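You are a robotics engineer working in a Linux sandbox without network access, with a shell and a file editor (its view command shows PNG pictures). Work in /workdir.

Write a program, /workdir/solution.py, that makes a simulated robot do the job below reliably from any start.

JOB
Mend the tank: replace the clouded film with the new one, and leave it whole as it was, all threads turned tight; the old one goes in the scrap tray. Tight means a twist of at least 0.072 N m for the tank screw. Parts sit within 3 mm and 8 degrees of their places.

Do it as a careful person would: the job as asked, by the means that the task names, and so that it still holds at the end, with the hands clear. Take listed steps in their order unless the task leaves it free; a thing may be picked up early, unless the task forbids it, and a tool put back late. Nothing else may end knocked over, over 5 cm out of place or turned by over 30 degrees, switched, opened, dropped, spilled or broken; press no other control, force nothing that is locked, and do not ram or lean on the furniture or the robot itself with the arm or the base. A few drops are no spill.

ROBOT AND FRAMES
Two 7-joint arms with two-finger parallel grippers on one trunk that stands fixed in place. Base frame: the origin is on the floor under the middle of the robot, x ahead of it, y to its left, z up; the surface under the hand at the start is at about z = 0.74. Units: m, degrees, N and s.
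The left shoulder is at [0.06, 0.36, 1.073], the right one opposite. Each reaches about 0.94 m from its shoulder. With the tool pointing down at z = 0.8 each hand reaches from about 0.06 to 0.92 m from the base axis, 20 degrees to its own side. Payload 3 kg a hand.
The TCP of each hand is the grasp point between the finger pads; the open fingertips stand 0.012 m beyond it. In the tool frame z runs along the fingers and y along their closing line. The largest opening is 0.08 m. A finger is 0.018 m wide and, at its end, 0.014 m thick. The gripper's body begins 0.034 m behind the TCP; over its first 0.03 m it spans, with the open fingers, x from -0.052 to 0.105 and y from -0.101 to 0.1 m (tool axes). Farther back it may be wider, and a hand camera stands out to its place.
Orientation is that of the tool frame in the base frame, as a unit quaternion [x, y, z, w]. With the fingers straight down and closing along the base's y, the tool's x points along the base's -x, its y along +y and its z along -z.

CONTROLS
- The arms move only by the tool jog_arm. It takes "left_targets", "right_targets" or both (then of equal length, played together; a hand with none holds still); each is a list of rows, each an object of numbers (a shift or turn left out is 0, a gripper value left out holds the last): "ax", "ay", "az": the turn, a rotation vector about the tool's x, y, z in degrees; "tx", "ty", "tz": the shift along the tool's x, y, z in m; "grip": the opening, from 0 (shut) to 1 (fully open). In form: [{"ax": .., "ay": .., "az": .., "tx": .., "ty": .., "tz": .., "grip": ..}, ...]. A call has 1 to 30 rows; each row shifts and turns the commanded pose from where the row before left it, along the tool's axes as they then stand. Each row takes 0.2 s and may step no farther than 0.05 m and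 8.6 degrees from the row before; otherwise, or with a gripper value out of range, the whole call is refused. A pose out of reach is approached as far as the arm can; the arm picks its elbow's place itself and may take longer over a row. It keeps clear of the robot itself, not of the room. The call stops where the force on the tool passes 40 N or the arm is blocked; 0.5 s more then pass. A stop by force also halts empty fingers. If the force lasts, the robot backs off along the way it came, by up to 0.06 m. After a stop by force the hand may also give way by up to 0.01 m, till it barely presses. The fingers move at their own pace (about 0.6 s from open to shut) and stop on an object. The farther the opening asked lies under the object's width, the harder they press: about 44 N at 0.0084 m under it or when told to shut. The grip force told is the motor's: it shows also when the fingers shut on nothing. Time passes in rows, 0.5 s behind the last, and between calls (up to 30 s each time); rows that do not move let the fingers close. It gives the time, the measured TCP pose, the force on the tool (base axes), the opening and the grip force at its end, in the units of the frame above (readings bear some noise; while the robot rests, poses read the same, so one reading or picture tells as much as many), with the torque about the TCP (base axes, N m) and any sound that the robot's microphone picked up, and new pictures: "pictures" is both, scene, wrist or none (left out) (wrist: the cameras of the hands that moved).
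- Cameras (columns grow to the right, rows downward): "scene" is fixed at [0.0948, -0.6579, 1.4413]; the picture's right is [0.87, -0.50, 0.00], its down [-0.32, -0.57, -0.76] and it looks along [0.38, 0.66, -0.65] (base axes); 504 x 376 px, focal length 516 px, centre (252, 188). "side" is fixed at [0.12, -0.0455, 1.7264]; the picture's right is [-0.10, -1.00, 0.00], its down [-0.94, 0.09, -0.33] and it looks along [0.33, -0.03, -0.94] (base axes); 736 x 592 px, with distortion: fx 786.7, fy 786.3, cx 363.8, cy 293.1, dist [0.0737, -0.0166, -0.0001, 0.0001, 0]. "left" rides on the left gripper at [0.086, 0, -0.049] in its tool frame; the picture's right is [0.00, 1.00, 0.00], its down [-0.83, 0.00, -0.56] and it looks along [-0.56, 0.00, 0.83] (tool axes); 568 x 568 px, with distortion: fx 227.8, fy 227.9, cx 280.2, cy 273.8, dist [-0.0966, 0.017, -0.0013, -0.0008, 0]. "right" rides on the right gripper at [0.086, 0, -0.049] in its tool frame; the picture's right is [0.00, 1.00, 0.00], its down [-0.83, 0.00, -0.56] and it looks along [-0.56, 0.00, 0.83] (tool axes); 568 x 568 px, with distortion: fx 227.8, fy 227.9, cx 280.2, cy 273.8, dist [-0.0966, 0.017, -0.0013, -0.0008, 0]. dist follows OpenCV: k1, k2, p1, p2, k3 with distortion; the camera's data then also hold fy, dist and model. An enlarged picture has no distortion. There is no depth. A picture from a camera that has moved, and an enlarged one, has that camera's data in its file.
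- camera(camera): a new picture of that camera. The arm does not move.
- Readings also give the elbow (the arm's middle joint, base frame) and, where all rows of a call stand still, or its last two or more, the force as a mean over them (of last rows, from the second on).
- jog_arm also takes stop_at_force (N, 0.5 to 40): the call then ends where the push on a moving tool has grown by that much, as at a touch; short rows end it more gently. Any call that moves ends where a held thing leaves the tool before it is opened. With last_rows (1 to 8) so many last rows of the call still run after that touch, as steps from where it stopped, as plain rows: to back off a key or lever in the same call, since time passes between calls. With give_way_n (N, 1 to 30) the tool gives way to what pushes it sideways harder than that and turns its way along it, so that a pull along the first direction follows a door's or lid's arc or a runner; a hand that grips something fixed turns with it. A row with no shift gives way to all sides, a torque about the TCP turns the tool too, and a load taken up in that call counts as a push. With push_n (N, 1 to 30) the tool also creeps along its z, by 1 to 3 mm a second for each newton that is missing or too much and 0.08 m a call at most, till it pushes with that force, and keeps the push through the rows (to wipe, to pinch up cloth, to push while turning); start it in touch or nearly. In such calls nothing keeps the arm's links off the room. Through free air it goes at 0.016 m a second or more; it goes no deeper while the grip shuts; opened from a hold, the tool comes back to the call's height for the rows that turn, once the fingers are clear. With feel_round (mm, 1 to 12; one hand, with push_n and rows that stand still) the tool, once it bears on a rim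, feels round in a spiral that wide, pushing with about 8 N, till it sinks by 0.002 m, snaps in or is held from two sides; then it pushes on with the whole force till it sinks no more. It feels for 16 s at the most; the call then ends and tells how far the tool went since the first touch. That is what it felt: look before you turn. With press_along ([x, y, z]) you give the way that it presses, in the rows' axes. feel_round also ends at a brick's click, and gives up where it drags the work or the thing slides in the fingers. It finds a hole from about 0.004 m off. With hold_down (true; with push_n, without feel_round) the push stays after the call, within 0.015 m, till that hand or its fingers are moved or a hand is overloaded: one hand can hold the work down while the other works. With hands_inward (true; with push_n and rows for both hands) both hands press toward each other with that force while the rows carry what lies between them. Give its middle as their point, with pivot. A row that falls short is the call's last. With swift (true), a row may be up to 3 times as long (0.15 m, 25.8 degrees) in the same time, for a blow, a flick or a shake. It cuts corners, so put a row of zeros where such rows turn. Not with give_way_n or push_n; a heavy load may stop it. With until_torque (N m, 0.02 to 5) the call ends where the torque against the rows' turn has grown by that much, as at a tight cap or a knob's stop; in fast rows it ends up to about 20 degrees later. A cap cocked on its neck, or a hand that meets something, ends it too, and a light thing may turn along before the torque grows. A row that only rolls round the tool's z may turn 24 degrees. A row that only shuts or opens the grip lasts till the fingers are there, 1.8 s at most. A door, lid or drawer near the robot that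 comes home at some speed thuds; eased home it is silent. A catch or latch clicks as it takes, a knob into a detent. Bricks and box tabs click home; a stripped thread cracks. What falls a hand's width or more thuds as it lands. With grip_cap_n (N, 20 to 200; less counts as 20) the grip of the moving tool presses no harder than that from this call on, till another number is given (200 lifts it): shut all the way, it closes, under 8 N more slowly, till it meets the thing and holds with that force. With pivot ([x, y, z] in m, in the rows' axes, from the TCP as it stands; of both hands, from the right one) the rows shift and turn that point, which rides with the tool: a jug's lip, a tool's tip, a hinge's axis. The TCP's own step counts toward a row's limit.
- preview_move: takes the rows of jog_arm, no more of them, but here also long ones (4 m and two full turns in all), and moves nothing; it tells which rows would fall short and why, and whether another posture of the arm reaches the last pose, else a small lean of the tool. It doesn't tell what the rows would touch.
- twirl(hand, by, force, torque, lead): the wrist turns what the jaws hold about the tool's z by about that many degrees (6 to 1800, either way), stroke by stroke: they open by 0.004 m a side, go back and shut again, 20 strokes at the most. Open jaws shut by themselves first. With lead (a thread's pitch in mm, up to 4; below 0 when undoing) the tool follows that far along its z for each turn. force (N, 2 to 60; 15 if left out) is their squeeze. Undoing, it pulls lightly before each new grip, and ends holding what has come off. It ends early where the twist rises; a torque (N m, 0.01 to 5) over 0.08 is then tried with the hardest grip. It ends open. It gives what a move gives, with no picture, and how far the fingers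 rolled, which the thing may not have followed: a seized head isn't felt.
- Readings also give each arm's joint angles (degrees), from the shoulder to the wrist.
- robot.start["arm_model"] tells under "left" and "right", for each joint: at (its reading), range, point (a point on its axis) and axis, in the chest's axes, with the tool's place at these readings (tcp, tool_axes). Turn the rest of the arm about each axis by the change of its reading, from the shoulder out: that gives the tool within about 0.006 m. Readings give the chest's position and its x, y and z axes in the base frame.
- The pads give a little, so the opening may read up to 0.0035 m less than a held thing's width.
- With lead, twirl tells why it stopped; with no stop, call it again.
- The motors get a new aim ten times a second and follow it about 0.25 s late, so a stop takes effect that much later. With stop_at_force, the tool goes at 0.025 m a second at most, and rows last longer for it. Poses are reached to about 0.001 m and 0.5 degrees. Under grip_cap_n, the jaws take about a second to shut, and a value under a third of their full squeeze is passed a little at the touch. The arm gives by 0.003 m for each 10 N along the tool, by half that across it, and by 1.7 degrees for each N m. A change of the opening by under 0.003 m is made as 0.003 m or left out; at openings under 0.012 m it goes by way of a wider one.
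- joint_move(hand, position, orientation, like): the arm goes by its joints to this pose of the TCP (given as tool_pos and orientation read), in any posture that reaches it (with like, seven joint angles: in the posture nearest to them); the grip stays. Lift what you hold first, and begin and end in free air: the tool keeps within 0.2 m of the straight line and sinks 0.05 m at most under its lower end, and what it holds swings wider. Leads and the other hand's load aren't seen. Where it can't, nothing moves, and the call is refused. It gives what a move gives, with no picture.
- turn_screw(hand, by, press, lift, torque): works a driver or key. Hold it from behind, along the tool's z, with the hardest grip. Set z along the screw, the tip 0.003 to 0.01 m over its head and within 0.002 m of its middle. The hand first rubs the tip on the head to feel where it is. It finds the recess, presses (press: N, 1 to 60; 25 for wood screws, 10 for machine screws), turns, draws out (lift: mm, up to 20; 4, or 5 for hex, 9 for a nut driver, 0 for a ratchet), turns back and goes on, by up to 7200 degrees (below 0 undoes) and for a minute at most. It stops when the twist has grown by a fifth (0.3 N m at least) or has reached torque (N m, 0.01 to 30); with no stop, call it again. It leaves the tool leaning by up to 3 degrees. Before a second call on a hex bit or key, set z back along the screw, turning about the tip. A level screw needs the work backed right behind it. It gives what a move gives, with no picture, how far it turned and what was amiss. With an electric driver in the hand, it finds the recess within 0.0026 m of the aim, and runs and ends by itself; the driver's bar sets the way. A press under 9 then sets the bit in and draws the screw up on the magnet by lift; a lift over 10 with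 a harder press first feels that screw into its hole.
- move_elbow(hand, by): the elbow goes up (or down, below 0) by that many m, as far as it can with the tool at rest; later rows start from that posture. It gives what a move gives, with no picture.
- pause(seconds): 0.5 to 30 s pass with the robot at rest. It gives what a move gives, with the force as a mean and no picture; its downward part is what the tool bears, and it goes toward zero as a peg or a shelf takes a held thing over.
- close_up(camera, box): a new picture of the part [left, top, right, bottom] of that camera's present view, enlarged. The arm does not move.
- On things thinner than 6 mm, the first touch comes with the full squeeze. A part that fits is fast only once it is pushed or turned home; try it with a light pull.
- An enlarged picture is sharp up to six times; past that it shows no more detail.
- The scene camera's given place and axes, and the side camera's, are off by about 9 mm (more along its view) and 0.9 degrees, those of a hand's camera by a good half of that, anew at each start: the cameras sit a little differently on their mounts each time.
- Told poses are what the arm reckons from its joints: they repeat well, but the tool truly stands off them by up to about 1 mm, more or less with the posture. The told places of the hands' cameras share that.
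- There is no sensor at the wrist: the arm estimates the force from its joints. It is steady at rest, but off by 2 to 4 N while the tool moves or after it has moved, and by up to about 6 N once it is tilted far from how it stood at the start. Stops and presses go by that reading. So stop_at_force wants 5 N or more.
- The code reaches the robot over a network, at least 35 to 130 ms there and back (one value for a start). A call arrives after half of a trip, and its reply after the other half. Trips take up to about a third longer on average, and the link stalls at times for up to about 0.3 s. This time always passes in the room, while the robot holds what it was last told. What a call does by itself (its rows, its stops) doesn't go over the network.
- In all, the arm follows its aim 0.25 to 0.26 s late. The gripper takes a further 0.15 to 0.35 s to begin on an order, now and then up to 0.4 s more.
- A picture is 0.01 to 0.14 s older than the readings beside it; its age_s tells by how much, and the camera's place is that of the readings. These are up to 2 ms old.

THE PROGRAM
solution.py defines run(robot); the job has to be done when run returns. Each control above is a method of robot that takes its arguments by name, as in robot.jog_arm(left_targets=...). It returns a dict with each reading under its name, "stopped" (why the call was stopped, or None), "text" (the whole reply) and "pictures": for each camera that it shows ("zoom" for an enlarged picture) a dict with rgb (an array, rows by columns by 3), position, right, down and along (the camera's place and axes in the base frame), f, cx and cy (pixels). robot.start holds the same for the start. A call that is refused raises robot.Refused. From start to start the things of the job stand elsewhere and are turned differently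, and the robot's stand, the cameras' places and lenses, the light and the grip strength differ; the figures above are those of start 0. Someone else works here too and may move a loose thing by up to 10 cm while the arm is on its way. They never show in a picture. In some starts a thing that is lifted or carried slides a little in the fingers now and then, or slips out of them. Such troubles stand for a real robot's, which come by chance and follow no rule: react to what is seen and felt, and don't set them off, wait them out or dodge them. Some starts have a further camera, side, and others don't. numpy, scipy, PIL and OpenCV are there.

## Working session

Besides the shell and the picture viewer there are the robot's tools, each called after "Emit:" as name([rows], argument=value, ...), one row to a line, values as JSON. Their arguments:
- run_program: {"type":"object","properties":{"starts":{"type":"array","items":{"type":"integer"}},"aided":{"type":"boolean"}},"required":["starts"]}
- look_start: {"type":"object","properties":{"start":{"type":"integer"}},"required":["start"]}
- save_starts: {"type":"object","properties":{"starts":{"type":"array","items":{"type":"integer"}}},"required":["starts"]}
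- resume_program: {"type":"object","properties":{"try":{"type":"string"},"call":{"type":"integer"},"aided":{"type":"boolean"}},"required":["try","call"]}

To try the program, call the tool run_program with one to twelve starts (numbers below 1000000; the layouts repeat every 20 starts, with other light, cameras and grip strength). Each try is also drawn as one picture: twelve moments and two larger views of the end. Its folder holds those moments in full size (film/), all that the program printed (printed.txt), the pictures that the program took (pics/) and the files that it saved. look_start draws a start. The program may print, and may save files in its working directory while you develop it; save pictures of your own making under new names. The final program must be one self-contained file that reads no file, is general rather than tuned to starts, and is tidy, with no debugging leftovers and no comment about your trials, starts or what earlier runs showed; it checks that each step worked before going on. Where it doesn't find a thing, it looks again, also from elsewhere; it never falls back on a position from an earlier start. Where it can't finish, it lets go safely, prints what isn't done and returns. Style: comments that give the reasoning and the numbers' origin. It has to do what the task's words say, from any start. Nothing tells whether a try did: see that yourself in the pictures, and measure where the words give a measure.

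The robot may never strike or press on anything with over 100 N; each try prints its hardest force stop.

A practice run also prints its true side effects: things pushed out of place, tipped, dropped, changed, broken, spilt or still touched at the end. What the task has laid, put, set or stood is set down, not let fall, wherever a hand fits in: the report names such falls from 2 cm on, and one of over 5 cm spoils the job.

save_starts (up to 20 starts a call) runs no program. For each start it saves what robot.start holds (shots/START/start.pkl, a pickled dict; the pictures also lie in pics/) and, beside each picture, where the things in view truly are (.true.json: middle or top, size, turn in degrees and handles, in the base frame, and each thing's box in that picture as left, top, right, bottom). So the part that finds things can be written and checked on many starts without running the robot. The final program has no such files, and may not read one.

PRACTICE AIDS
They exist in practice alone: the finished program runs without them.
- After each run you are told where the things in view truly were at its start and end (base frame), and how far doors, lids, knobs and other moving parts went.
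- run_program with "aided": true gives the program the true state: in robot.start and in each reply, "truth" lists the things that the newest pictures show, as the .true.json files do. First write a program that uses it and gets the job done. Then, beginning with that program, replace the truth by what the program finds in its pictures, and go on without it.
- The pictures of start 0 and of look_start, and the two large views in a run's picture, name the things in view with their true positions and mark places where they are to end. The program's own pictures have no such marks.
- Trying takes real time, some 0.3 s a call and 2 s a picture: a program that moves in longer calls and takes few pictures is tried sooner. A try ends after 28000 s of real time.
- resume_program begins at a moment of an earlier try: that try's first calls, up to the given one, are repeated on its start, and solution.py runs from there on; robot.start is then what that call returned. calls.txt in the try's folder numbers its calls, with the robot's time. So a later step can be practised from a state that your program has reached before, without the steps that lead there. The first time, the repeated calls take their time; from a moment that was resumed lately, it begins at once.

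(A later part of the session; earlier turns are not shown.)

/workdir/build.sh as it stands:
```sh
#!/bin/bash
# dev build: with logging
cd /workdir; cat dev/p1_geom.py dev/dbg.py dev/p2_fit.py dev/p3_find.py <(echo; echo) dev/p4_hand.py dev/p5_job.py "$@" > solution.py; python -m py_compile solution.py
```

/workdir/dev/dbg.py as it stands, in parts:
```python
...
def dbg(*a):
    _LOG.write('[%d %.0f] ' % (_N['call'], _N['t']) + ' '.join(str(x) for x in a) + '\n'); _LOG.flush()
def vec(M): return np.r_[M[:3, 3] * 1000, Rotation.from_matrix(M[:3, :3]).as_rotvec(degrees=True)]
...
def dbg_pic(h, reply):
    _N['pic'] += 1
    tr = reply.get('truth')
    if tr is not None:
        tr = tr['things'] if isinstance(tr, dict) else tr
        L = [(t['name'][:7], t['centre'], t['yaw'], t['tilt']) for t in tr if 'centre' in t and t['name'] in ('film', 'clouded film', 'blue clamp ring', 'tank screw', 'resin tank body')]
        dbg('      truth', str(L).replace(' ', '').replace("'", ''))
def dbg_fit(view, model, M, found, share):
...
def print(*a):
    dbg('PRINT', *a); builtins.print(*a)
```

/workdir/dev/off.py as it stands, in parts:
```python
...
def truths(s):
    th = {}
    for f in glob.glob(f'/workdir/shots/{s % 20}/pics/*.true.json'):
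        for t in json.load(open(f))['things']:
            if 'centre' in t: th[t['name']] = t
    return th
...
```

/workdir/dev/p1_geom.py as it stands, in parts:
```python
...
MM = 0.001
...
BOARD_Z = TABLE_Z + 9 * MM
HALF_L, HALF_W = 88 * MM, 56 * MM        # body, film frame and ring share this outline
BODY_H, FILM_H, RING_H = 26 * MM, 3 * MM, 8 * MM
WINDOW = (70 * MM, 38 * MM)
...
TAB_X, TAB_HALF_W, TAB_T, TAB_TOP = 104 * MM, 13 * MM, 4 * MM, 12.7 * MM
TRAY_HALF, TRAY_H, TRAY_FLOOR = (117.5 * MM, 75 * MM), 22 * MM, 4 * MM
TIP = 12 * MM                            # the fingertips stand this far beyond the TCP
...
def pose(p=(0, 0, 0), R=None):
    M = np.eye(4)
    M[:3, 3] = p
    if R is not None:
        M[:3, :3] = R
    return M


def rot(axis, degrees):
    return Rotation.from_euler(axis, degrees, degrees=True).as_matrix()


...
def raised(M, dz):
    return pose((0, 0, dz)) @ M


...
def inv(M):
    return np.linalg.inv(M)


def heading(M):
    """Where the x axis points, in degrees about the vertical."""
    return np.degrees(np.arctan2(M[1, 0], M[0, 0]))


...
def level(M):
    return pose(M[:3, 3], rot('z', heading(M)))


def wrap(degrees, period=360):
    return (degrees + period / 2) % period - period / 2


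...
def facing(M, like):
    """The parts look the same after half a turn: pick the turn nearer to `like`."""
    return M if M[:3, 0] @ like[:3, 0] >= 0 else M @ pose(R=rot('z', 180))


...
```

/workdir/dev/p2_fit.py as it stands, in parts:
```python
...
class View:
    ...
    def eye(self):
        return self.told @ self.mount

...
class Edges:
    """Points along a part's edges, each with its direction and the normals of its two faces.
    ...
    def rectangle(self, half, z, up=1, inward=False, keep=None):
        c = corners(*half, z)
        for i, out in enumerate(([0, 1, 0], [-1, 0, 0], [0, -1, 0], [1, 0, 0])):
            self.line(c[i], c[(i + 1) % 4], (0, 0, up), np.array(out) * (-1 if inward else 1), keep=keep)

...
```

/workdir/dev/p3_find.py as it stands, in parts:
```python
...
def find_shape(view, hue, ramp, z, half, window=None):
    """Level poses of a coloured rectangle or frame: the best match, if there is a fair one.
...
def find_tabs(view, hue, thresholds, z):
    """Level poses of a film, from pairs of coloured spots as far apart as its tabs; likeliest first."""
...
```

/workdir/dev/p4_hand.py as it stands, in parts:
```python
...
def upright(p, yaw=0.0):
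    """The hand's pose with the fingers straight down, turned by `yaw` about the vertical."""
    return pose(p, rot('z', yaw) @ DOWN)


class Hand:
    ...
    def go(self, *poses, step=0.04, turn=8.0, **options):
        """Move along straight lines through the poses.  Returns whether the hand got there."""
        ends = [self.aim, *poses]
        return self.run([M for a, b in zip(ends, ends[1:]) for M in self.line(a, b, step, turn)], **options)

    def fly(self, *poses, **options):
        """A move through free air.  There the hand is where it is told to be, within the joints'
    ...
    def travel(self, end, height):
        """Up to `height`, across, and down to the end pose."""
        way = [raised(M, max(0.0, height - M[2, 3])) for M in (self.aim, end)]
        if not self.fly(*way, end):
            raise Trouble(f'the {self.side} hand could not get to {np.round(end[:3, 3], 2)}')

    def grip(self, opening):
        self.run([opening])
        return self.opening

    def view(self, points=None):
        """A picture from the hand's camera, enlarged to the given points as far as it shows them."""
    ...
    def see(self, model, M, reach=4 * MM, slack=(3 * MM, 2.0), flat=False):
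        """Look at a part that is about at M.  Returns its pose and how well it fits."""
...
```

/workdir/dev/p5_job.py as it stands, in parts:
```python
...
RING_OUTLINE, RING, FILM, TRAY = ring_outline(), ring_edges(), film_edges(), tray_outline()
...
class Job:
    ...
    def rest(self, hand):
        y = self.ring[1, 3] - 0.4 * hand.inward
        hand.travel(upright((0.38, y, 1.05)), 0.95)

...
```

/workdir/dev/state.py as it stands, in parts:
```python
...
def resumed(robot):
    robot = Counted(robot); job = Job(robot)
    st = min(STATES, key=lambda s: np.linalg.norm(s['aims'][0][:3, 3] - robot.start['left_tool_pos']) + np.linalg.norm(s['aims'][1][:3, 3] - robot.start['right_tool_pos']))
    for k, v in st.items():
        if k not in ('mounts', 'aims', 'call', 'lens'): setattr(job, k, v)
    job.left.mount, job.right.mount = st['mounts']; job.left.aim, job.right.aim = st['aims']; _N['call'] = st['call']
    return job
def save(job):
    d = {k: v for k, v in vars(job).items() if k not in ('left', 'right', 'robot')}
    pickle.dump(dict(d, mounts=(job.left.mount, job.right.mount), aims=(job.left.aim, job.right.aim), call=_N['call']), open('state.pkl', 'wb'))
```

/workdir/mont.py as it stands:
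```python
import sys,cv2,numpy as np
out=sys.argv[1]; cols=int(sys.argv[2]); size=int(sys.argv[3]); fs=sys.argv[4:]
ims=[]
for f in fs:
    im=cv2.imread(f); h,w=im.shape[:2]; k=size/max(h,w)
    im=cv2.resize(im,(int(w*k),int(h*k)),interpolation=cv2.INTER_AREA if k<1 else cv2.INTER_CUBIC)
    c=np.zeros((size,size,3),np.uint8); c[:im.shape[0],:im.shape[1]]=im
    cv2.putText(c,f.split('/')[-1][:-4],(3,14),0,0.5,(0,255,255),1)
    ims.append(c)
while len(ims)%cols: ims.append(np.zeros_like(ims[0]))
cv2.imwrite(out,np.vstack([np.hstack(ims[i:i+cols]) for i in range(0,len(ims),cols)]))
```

View /workdir/v/a.png

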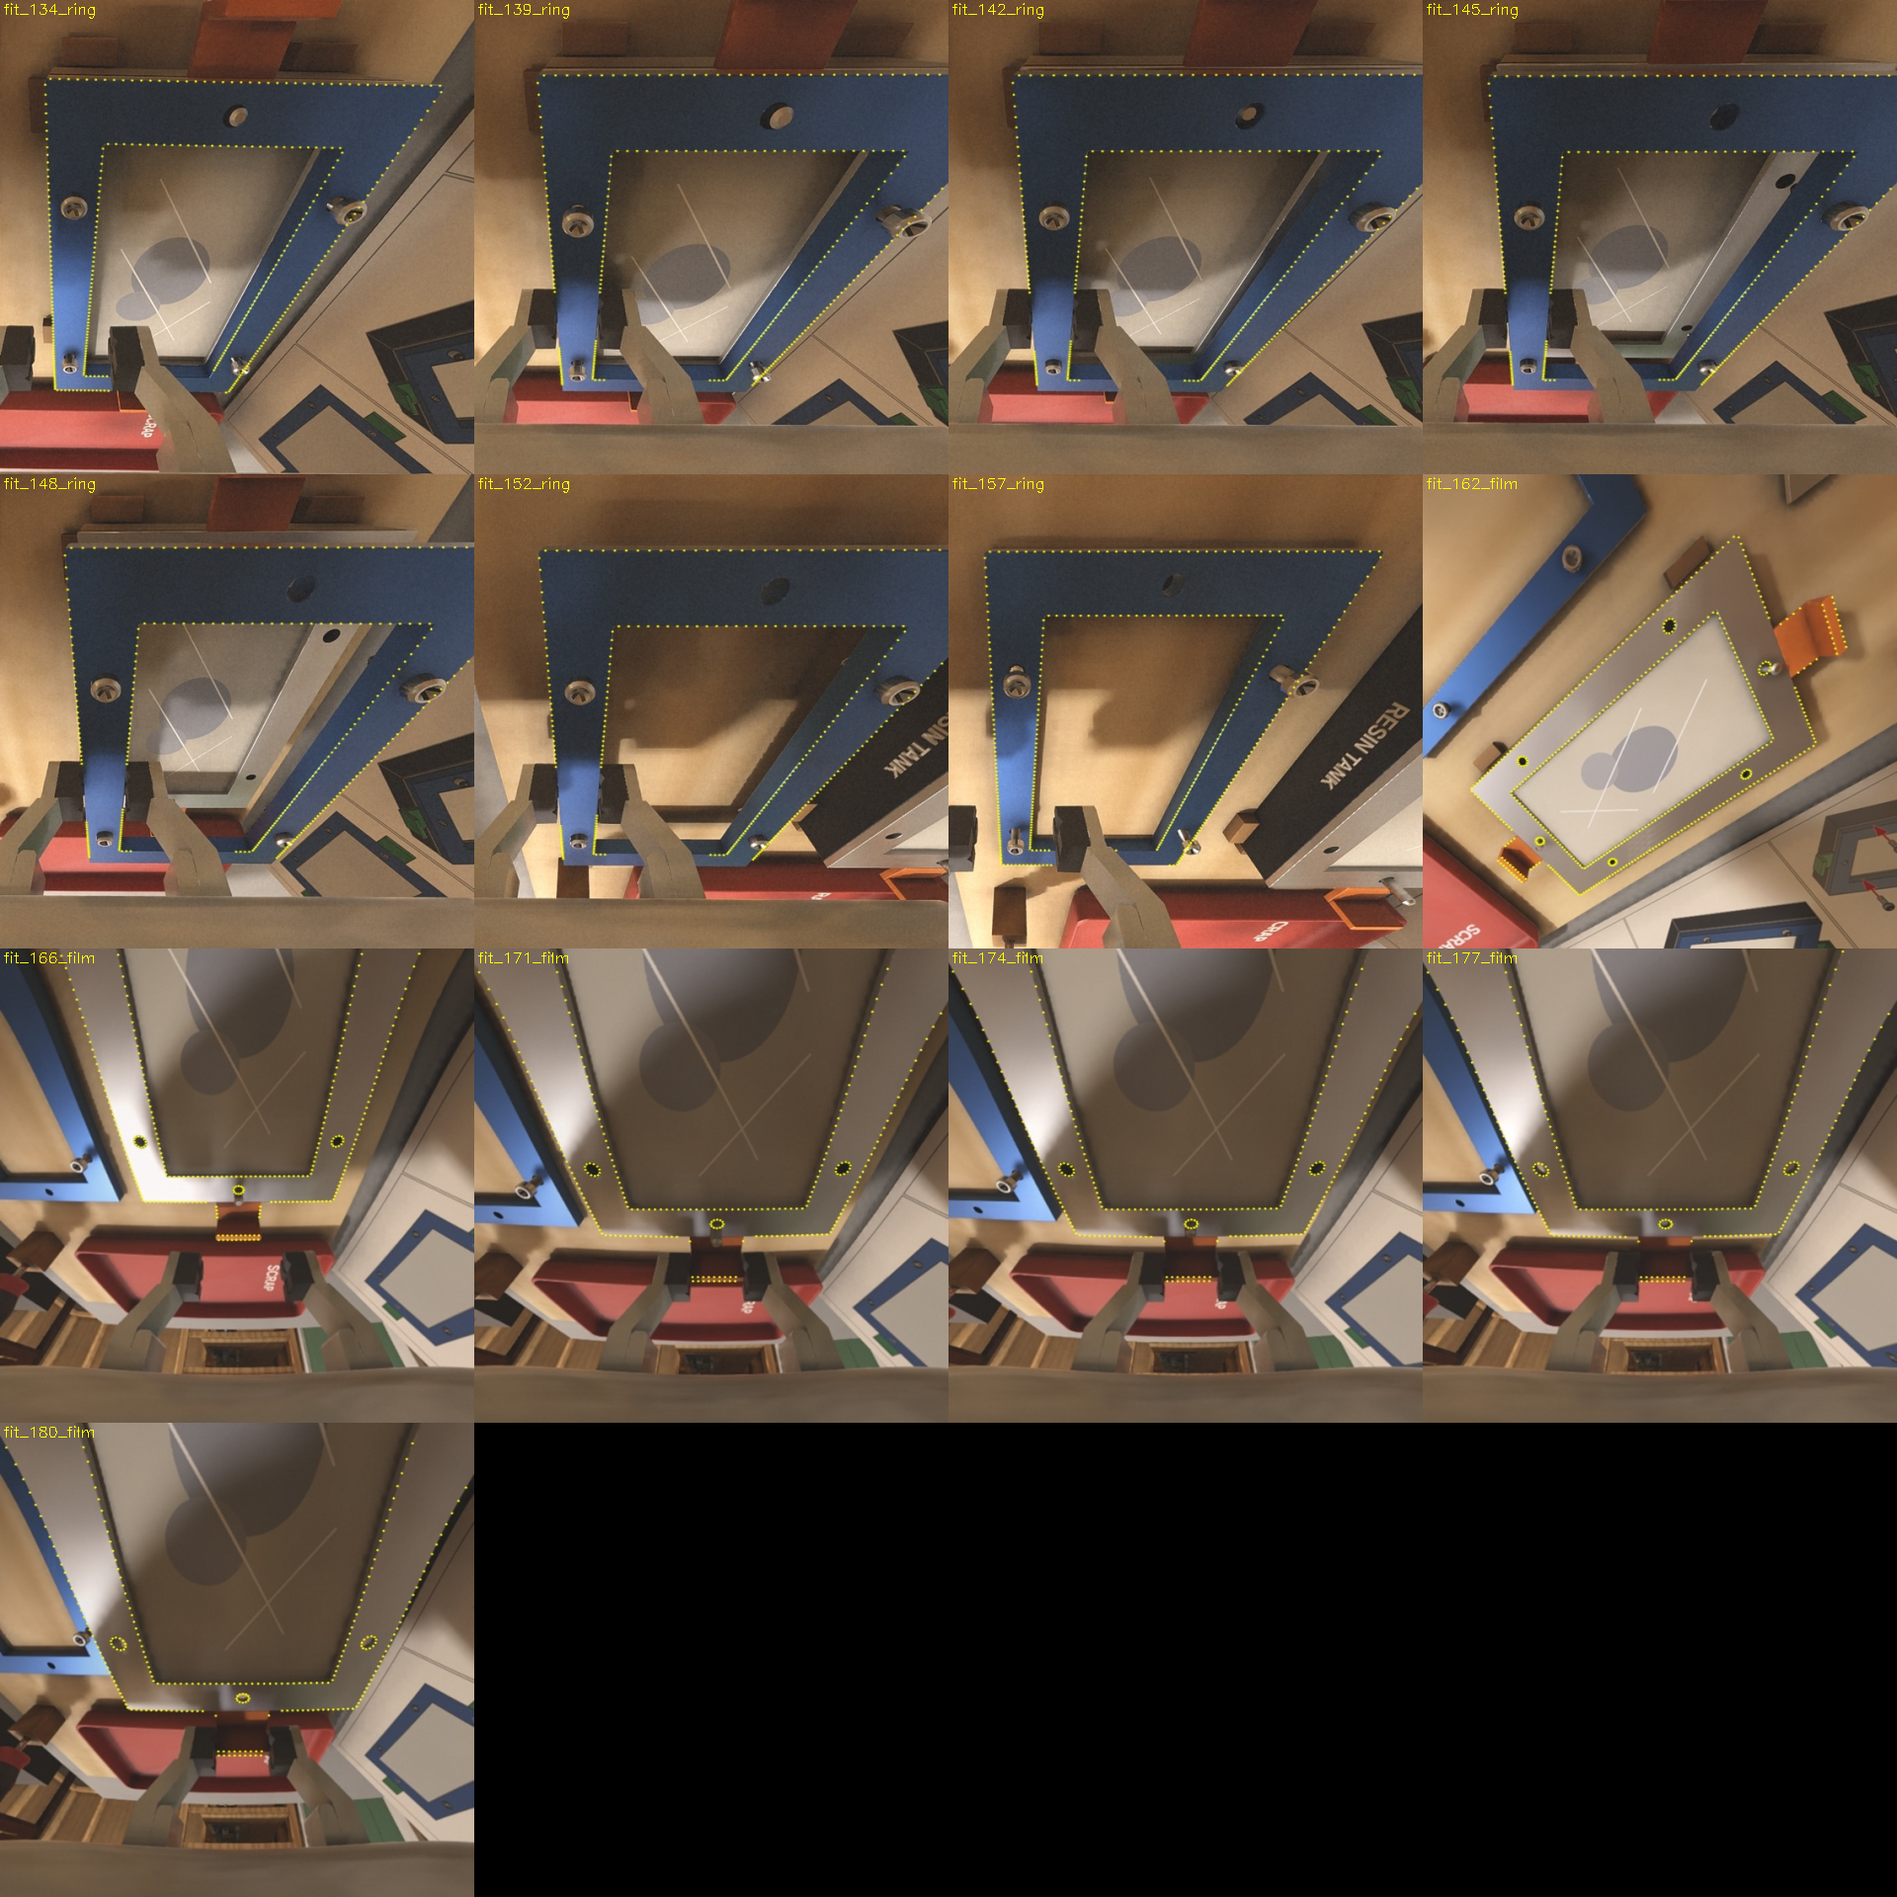

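```bash
cd /workdir; python - <<'E'
s=open('dev/dbg.py').read()
s=s.replace("""        dbg('      truth', str(L).replace(' ', '').replace("'", ''))""","""        L = [x for x in L if x not in (_N['truth'] or [])]; _N['truth'] = [(t['name'][:7], t['centre'], t['yaw'], t['tilt']) for t in tr if 'centre' in t]
        if L: dbg('      truth', str(L).replace(' ', '').replace("'", ''))""")
open('dev/dbg.py','w').write(s)
E
cat > dev/x2.py <<'E'
RIM_GRIP = upright((0, 47 * MM, TIP - 5.5 * MM), 180)
BODY = Edges('body'); BODY.rectangle((HALF_L, HALF_W), 0); BODY.rectangle(WINDOW, 0, inward=True)
def run(robot):
    job = resumed(robot); L, R = job.left, job.right; robot = L.robot
    try:
        L.view(); R.view()
        L.grip(30 * MM)
        L.travel(raised(job.ring @ RIM_GRIP, 25 * MM), 0.82)
        job.ring, q = L.see(RING, job.ring)
        G = level(job.ring) @ RIM_GRIP
        L.fly(raised(G, 10 * MM)); L.go(G, step=3 * MM, stop_at_force=8); L.grip(0)
        L.go(raised(G, 26 * MM), step=3 * MM)
        M, q = L.see(RING, L.pose @ inv(RIM_GRIP)); held = inv(L.pose) @ M; dbg('HELD', vec(inv(RIM_GRIP @ held)))
        P = level(job.ring) @ pose((-0.02, 0.145, 0)); P[2, 3] = BOARD_Z + RING_H
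        L.fly(raised(P, 0.055) @ inv(held), raised(P, 0.014) @ inv(held), step=0.02)
        L.go(raised(P, -0.001) @ inv(held), step=2 * MM)
        L.grip(30 * MM); L.fly(raised(L.aim, 0.03))
        job.parked, q = L.see(RING, P)
        job.rest(L)
        # tray
        R.travel(upright(job.ring[:3, 3] + (-0.03, -0.23, 0.2), 0), 0.95)
        v = R.view(); Y = find_shape(v, redness, (0.25, 0.45), BOARD_Z + TRAY_H, TRAY_HALF)[0]
        Y, q = R.see(TRAY, Y, 12 * MM, (8 * MM, 3), flat=True); Y = facing(Y, np.eye(4))
        # old film
        T = raised(level(job.ring), -RING_H)
        WG = upright((-100 * MM, 0, TIP + 2 * MM), 180)
        R.grip(0.04)
        R.travel(raised(T @ WG, 25 * MM), 0.9)
        F, q = R.see(FILM, T)
        G = level(F) @ WG
        R.fly(raised(G, 12 * MM)); R.go(G, step=3 * MM, stop_at_force=8); R.grip(0)
        R.go(raised(G, 26 * MM), step=3 * MM)
        M, q = R.see(FILM, R.pose @ inv(WG)); held = inv(R.pose) @ M; dbg('HELD', vec(inv(WG @ held)))
        D = raised(Y @ pose(R=rot('z', 180)), TRAY_FLOOR + FILM_H - TRAY_H) @ pose((2 * MM, 0, 0))
        mid = M.copy(); mid[:2, 3] = D[:2, 3]
        R.fly(mid @ inv(held), step=0.02)
        a = mid; path = [pose(mid[:3, 3], rot('z', heading(mid) + k * wrap(heading(D) - heading(mid)) / 12)) @ inv(held) for k in range(1, 13)]
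        R.fly(*path)
        M, q = R.see(FILM, R.pose @ held); held = inv(R.pose) @ M; dbg('HELD', vec(inv(WG @ held)))
        R.fly(raised(D, 0.024) @ inv(held), step=0.01)
        R.go(raised(D, -0.0005) @ inv(held), step=3 * MM, stop_at_force=8)
        R.grip(0.04); R.fly(raised(R.aim, 0.04)); R.see(FILM, D)
        R.travel(upright(job.ring[:3, 3] + (-0.03, -0.23, 0.2), 0), 0.95); R.see(FILM, D)
        job.rest(R)
        # body
        B = raised(T, -FILM_H); TG = upright((TAB_X, 0, TIP + 3 * MM), -90)
        L.travel(upright(B[:3, 3] + (0, 0, 0.13), -90), 0.95); L.see(BODY, B)
        L.travel(upright(B[:3, 3] + (0, 0, 0.13), 0), 0.9); L.see(BODY, B)
        L.grip(12 * MM)
        L.travel(raised(T @ TG, 20 * MM), 0.85); B, q = L.see(BODY, B)
        job.body = B
        L.travel(upright(B[:3, 3] + (-0.05, 0.23, 0.22), 0), 0.9)
        v = L.view(); N = find_tabs(v, greenness, (0.03, 0.1, 0.2), 0.76)[0]
        N, q = L.see(FILM, N, 10 * MM, (6 * MM, 5)); N = facing(N, T); job.film = N
    except Trouble as t:
        print('Not done:', t)
    save(job)
E
./build.sh dev/state.py dev/x2.py
```

```text
(no output)
```

Emit:
resume_program(try="runs/011_start0", call=126, aided=true)

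```text
start 0: the program crashed; ended at 472 s after 60 calls; force stops 0; side effects: none; picture: runs/013_start0/film.png
truly, at the start (base frame, m): film middle [0.438, 0.14, 0.765], turned 82.0 degrees; blue clamp ring middle [0.53, -0.075, 0.782], turned -90.0 degrees; tank screw middle [0.483, -0.025, 0.78], turned -90.0 degrees; tank screw middle [0.483, -0.125, 0.78], turned -90.0 degrees; tank screw middle [0.577, -0.025, 0.78], turned -90.0 degrees; tank screw middle [0.577, -0.125, 0.78], turned -90.0 degrees; clouded film middle [0.53, -0.075, 0.783], turned -90.0 degrees; scrap tray top [0.5, -0.305, 0.753], turned 90.0 degrees; scrap tray middle [0.5, -0.305, 0.76], turned -90.0 degrees; stubby screwdriver middle [0.335, -0.242, 0.797], turned 95.0 degrees; teal work t-shirt middle [0.799, 0.315, 0.781], its own corners (two of the hem, then the upper outer ends) [[0.843, 0.451, 0.742], [0.817, 0.315, 0.741], [0.722, 0.401, 0.743], [0.878, 0.385, 0.741]], the middle of its top edge [0.79, 0.176, 0.749], 13% lying open; resin tank body middle [0.53, -0.075, 0.769], turned -90.0 degrees; resin tank leaflet middle [0.747, -0.097, 0.873], turned -92.0 degrees; resin tank parts board middle [0.46, -0.075, 0.759], turned -90.0 degrees; folded teal t-shirt middle [0.477, 0.441, 0.769], turned -89.0 degrees; folded teal t-shirt middle [0.494, 0.446, 0.749], turned -91.0 degrees
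truly, at the end (base frame, m): film middle [0.439, 0.139, 0.765], turned 82.0 degrees; blue clamp ring middle [0.386, -0.096, 0.753], turned -90.0 degrees; tank screw middle [0.339, -0.047, 0.758], turned 118.0 degrees; tank screw middle [0.339, -0.147, 0.758], turned 113.0 degrees; tank screw middle [0.433, -0.047, 0.758], turned 111.0 degrees; tank screw middle [0.433, -0.147, 0.758], turned 109.0 degrees; clouded film middle [0.5, -0.307, 0.761], turned 0.0 degrees; scrap tray top [0.5, -0.305, 0.753], turned 90.0 degrees; resin tank body middle [0.531, -0.076, 0.769], turned -90.0 degrees; resin tank parts board middle [0.46, -0.076, 0.759], turned -90.0 degrees; resin tank leaflet middle [0.747, -0.097, 0.873], turned -92.0 degrees; stubby screwdriver middle [0.335, -0.242, 0.797], turned 95.0 degrees; scrap tray middle [0.5, -0.305, 0.76], turned -90.0 degrees; teal work t-shirt middle [0.799, 0.315, 0.781], its own corners (two of the hem, then the upper outer ends) [[0.843, 0.451, 0.742], [0.817, 0.315, 0.741], [0.722, 0.401, 0.743], [0.878, 0.385, 0.741]], the middle of its top edge [0.79, 0.176, 0.749], 13% lying open; folded teal t-shirt middle [0.477, 0.441, 0.769], turned -89.0 degrees; folded teal t-shirt middle [0.494, 0.446, 0.749], turned -91.0 degrees
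Traceback (most recent call last):
  File "solution.py", line 844, in run
    L.travel(raised(T @ TG, 20 * MM), 0.85); B, q = L.see(BODY, B)
                                                    ~~~~~^^^^^^^^^
  File "solution.py", line 601, in see
    view = self.view(carry(M, np.array(model.rows)[:, :3]))
  File "solution.py", line 592, in view
    dbg_pic(self, reply)  #DBG
    ~~~~~~~^^^^^^^^^^^^^
  File "solution.py", line 116, in dbg_pic
    L = [x for x in L if x not in (_N['truth'] or [])]; _N['truth'] = [(t['name'][:7], t['centre'], t['yaw'], t['tilt']) for t in tr if 'centre' in t]
                                                                                                    ~^^^^^^^
KeyError: 'yaw'
```

```bash
cd /workdir; cut -c1-230 runs/013_start0/log.txt | sed -n '22,200p'; python mont.py v/a.png 4 480 $(ls runs/013_start0/fit_*.jpg | tail -n +4)
```

```text
[154 426]    r 16  at [ 531.5 -176.6  816.5] yaw -90 err [ 0.71 -0.09 -0.59 -0.16  0.32 -0.11] F [ 1.5 -0.8 -0.6] M [-0.09  0.    0.08] open 40.0/0 J7 113.0 
[156 427]     fit film share 0.99 pose [531.35 -76.72 778.91] head 90.20 tilt 0.23 moved [-0.21 -0.62  0.82  0.19  0.12  0.17]
[157 429]    r 1  at [ 531.3 -177.7  804. ] yaw -90 err [-0.41 -0.98 -0.91  0.08 -0.24  0.12] F [0.9 0.1 0.5] M [-0.03  0.14  0.2 ] open 40.0/0 J7 111.5 
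[158 430]    r 4 {'stop_at_force': 8} at [ 531.8 -176.8  792.3] yaw -90 err [ 0.09 -0.08 -0.61  0.08 -0.08 -0.04] F [0.5 1.1 1.2] M [-0.15  0.    0.24] open 40.0/0 J7 107.3 
[159 431]    r 1  at [ 531.8 -176.9  792.2] yaw -90 err [ 0.09 -0.18 -0.71  0.   -0.16 -0.04] F [-0.7  1.5 -0.2] M [-0.27 -0.15  0.22] open 25.4/44 J7 107.4 
[160 434]    r 9  at [ 531.7 -176.8  818.5] yaw -90 err [-0.01 -0.08 -0.41 -0.16 -0.   -0.04] F [0.8 1.2 0.6] M [-0.43  0.15  0.16] open 25.4/44 J7 108.1 
[162 435]       truth [(clouded,[0.531,-0.076,0.809],-89.0,0)]
[162 435]     fit film share 0.95 pose [531.44 -76.82 805.43] head 90.69 tilt 0.27 moved [ 0.01 -0.03  1.22  0.16  0.06  0.53]
[162 435] HELD [ 0.01  0.01 -0.68 -0.24 -0.14 -0.53]
[163 439]    r 12  at [ 499.7 -406.4  819.5] yaw -90 err [ 0.14  0.25  0.6   0.    0.   -0.  ] F [-0.7  2.  -0.3] M [-0.26 -0.14  0.22] open 25.4/44 J7 78.2 
[164 442]    r 12  at [ 600.2 -308.1  817.8] yaw -1 err [ 0.87 -0.51 -0.72  0.1  -0.14 -0.08] F [ 1.   2.2 -1.5] M [-0.22 -0.17  0.28] open 25.4/44 J7 9.9 
[166 443]       truth [(clouded,[0.499,-0.308,0.808],0.0,0)]
[166 443]     fit film share 0.95 pose [ 500.06 -308.48  804.43] head 179.73 tilt 0.12 moved [ 0.15  1.47 -0.05  0.13 -0.02 -0.23]
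[166 443] HELD [-0.13 -1.44 -0.63 -0.26 -0.12 -0.31]
[167 445]    r 3  at [ 600.1 -306.8  792.5] yaw -0 err [ 0.63 -1.05 -0.66 -0.49 -0.01  0.03] F [1.2 2.1 0.9] M [-0.27  0.02  0.31] open 25.4/44 J7 10.8 
[168 447]    r 9 {'stop_at_force': 8} at [ 600.6 -306.4  770.1] yaw -0 err [ 1.13 -0.65  1.44 -0.14  0.11  0.03] F [-1.2  2.2  5.5] M [-0.65 -0.16  0.19] open 25.4/44 J7 10.8 
[169 448]    r 1  at [ 600.5 -306.5  770.2] yaw -0 err [ 1.03 -0.75  1.54 -0.03  0.11 -0.08] F [-1.9  2.5  2.4] M [-0.26 -0.38  0.19] open 40.3/0 J7 10.8 
[170 449]    r 1  at [ 600.  -306.4  808.1] yaw -0 err [ 0.53 -0.65 -0.56 -0.03 -0.01  0.03] F [1.4 1.8 0.5] M [-0.18  0.11  0.08] open 40.3/0 J7 10.0 
[172 450]       truth [(clouded,[0.5,-0.307,0.761],0.0,0)]
[172 450]     fit film share 0.92 pose [ 500.23 -307.82  756.78] head -179.78 tilt 0.09 moved [-0.92  1.15  0.78  0.03  0.08  0.18]
[173 453]    r 8  at [ 500.7 -307.   986.3] yaw -0 err [-0.03 -0.49  0.21  0.23  0.11 -0.34] F [ 0.7 -0.6  0.6] M [0.05 0.02 0.02] open 40.3/0 J7 5.1 
[175 454]     fit film share 0.96 pose [ 500.47 -308.17  757.09] head -179.79 tilt 0.12 moved [-1.16  1.5   1.09 -0.07 -0.1   0.17]
[176 458]    r 8  at [ 380.4 -476.8 1050.3] yaw -0 err [ 0.4  -0.29  0.3   0.    0.11 -0.23] F [ 1.  -0.4  2.2] M [0.05 0.05 0.2 ] open 40.3/0 J7 -16.0 
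[177 461]    l 15  at [530.2 -76.6 904.6] yaw -90 err [-0.53 -0.09 -0.49  0.    0.   -0.08] F [-1.5 -0.7  2.2] M [ 0.13 -0.09 -0.07] open 30.3/0 J7 -38.5 
[179 462]     fit body share 0.91 pose [530.88 -76.47 774.65] head 90.12 tilt 0.10 moved [ 0.05 -0.15 -0.44  0.06  0.08  0.09]
[180 466]    l 14  at [530.7 -76.5 904.1] yaw 0 err [-0.03  0.01 -0.99  0.11  0.34  0.23] F [ 1.  -2.  -0.2] M [0.21 0.22 0.  ] open 30.3/0 J7 45.3 
[182 467]     fit body share 0.96 pose [531.25 -76.15 774.32] head 90.13 tilt 0.17 moved [ 0.36 -0.51 -0.77 -0.12 -0.11  0.1 ]
[183 469]    l 1  at [531.  -76.8 904. ] yaw 0 err [ 0.28 -0.29 -0.79  0.08  0.24  0.05] F [ 1.1 -2.1 -0.1] M [ 0.21  0.23 -0.02] open 12.3/0 J7 45.2 
[184 471]    l 5  at [530.7  28.1 811.9] yaw 0 err [ 0.03  0.61 -1.19  0.11  0.    0.08] F [ 0.3 -0.9  1.5] M [ 0.17  0.21 -0.08] open 12.3/0 J7 38.1 
```

View /workdir/v/a.png

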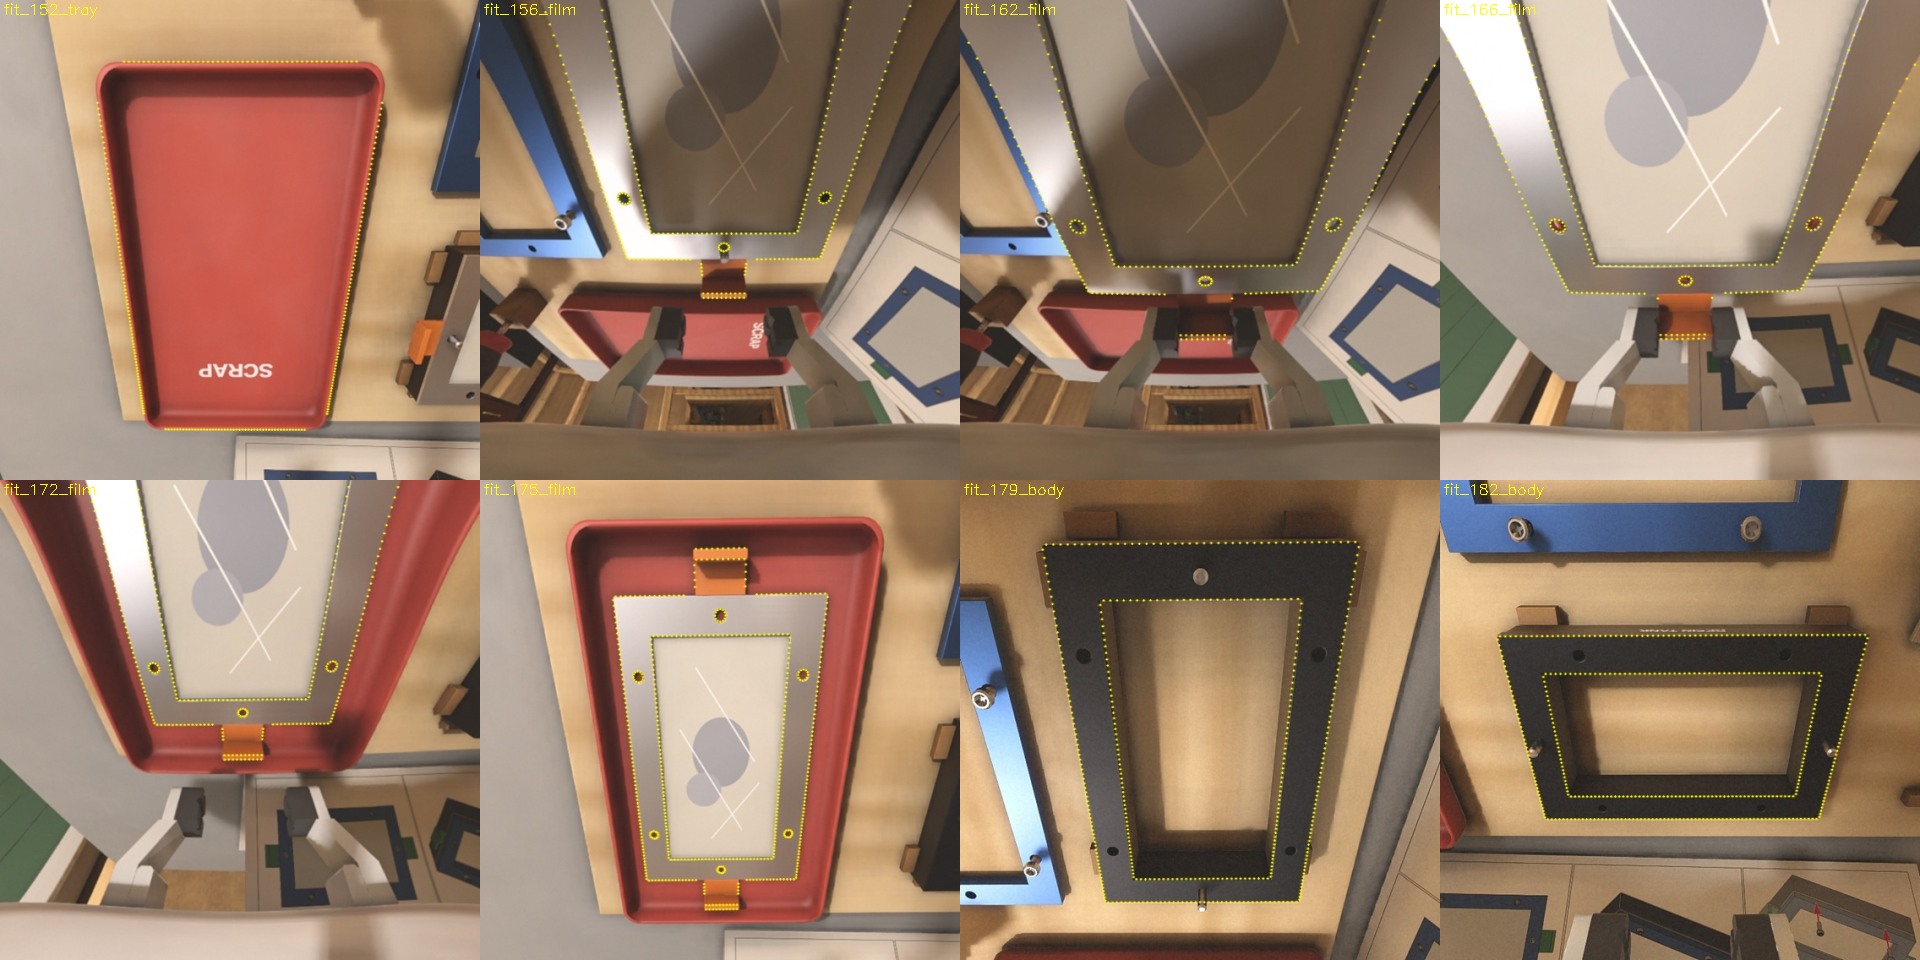

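```bash
cd /workdir; sed -i "s/_N\['truth'\] = \[(t\['name'\]\[:7\], t\['centre'\], t\['yaw'\], t\['tilt'\]) for t in tr if 'centre' in t\]/_N['truth'] = [(t['name'][:7], t['centre'], t['yaw'], t['tilt']) for t in tr if 'tilt' in t and 'centre' in t]/" dev/dbg.py
cat > dev/t8.py <<'E'
exec(open('/workdir/dev/off.py').read())
for s in range(20):
    th = truths(s); c = np.array(th['blue clamp ring']['centre']); f = th['film']; d = rot('z', f['yaw'])[:2, 0]; p = np.array(f['centre'][:2]) - c[:2]
    lf = th['resin tank leaflet']
    print(s, c[:2], 'film', np.round(p * 1000), 'yaw %4.0f' % f['yaw'], 'tilt', f['tilt'], f['foot_top_z'], 'tabs', np.round((p + .104 * d) * 1000), np.round((p - .104 * d) * 1000), 'leaflet', np.round((np.array(lf['centre']) - c)[:2] * 1000), lf['yaw'], sorted(set(th) - {'film','blue clamp ring','tank screw','clouded film','scrap tray','stubby screwdriver','resin tank body','resin tank leaflet','resin tank parts board'}))
E
python dev/t8.py
```

```text
0 [ 0.53 -0.07] film [-92. 215.] yaw   82 tilt 7 [0.749, 0.782] tabs [-78. 318.] [-106.  112.] leaflet [217. -22.] -92.0 ['folded teal t-shirt', 'teal work t-shirt']Traceback (most recent call last):
  File "/workdir/dev/t8.py", line 4, in <module>
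    lf = th['resin tank leaflet']
         ~~^^^^^^^^^^^^^^^^^^^^^^
KeyError: 'resin tank leaflet'
```

```bash
cd /workdir; sed -i "s/lf = th\['resin tank leaflet'\]/lf = th.get('resin tank leaflet', dict(centre=c, yaw=0))/; s/, sorted(set.*$/)/" dev/t8.py; python dev/t8.py
```

```text
0 [ 0.53 -0.07] film [-92. 215.] yaw   82 tilt 7 [0.749, 0.782] tabs [-78. 318.] [-106.  112.] leaflet [217. -22.] -92.0
1 [0.63 0.03] film [-83. 203.] yaw -109 tilt 5 [0.748, 0.781] tabs [-117.  105.] [-49. 301.] leaflet [0. 0.] 0
2 [0.53 0.12] film [-109.  227.] yaw  176 tilt 1 [0.757, 0.776] tabs [-213.  234.] [ -5. 220.] leaflet [217. -75.] -91.0
3 [ 0.53 -0.07] film [-33. 189.] yaw -177 tilt 0 [0.758, 0.774] tabs [-137.  184.] [ 71. 194.] leaflet [225.   8.] -91.0
4 [ 0.58 -0.03] film [-101.  232.] yaw -123 tilt 1 [0.757, 0.775] tabs [-158.  145.] [-44. 319.] leaflet [221. -20.] -92.0
5 [0.53 0.03] film [-17. 229.] yaw -148 tilt 0 [0.758, 0.774] tabs [-105.  174.] [ 71. 284.] leaflet [220. -38.] -89.0
6 [ 0.53 -0.07] film [ 12. 227.] yaw   78 tilt 5 [0.749, 0.777] tabs [ 34. 329.] [-10. 125.] leaflet [218.  26.] -93.0
7 [0.53 0.12] film [-74. 199.] yaw -179 tilt 4 [0.749, 0.78] tabs [-178.  197.] [ 30. 201.] leaflet [225.  18.] -92.0
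8 [0.63 0.03] film [-80. 284.] yaw   -1 tilt 4 [0.747, 0.781] tabs [ 24. 282.] [-184.  286.] leaflet [232.  13.] -89.0
9 [0.63 0.12] film [-123.  194.] yaw   76 tilt 1 [0.757, 0.775] tabs [-98. 295.] [-148.   93.] leaflet [227. -21.] -95.0
10 [0.53 0.12] film [-17. 261.] yaw -170 tilt 0 [0.758, 0.774] tabs [-119.  243.] [ 85. 279.] leaflet [224. -13.] -89.0
11 [0.53 0.07] film [-88. 231.] yaw   56 tilt 5 [0.748, 0.782] tabs [-30. 317.] [-146.  145.] leaflet [226.  20.] -95.0
12 [0.58 0.12] film [-29. 248.] yaw  -15 tilt 0 [0.758, 0.774] tabs [ 71. 221.] [-129.  275.] leaflet [233.   1.] -87.0
13 [0.58 0.12] film [-54. 233.] yaw -167 tilt 0 [0.758, 0.774] tabs [-155.  210.] [ 47. 256.] leaflet [228. -83.] -91.0
14 [0.63 0.03] film [-102.  200.] yaw   14 tilt 1 [0.756, 0.776] tabs [ -1. 225.] [-203.  175.] leaflet [215. -13.] -88.0
15 [ 0.53 -0.03] film [-10. 195.] yaw  -92 tilt 5 [0.749, 0.774] tabs [-14.  91.] [ -6. 299.] leaflet [218.  24.] -88.0
16 [ 0.58 -0.07] film [-89. 209.] yaw  -44 tilt 5 [0.748, 0.783] tabs [-14. 137.] [-164.  281.] leaflet [226.  -8.] -94.0
17 [ 0.53 -0.03] film [-51. 223.] yaw  -93 tilt 5 [0.749, 0.775] tabs [-56. 119.] [-46. 327.] leaflet [232.   8.] -91.0
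18 [0.53 0.03] film [ 19. 199.] yaw  107 tilt 5 [0.749, 0.779] tabs [-11. 298.] [ 49. 100.] leaflet [229.  16.] -92.0
19 [0.53 0.03] film [-79. 177.] yaw  173 tilt 4 [0.749, 0.781] tabs [-182.  190.] [ 24. 164.] leaflet [228. -40.] -90.0
```

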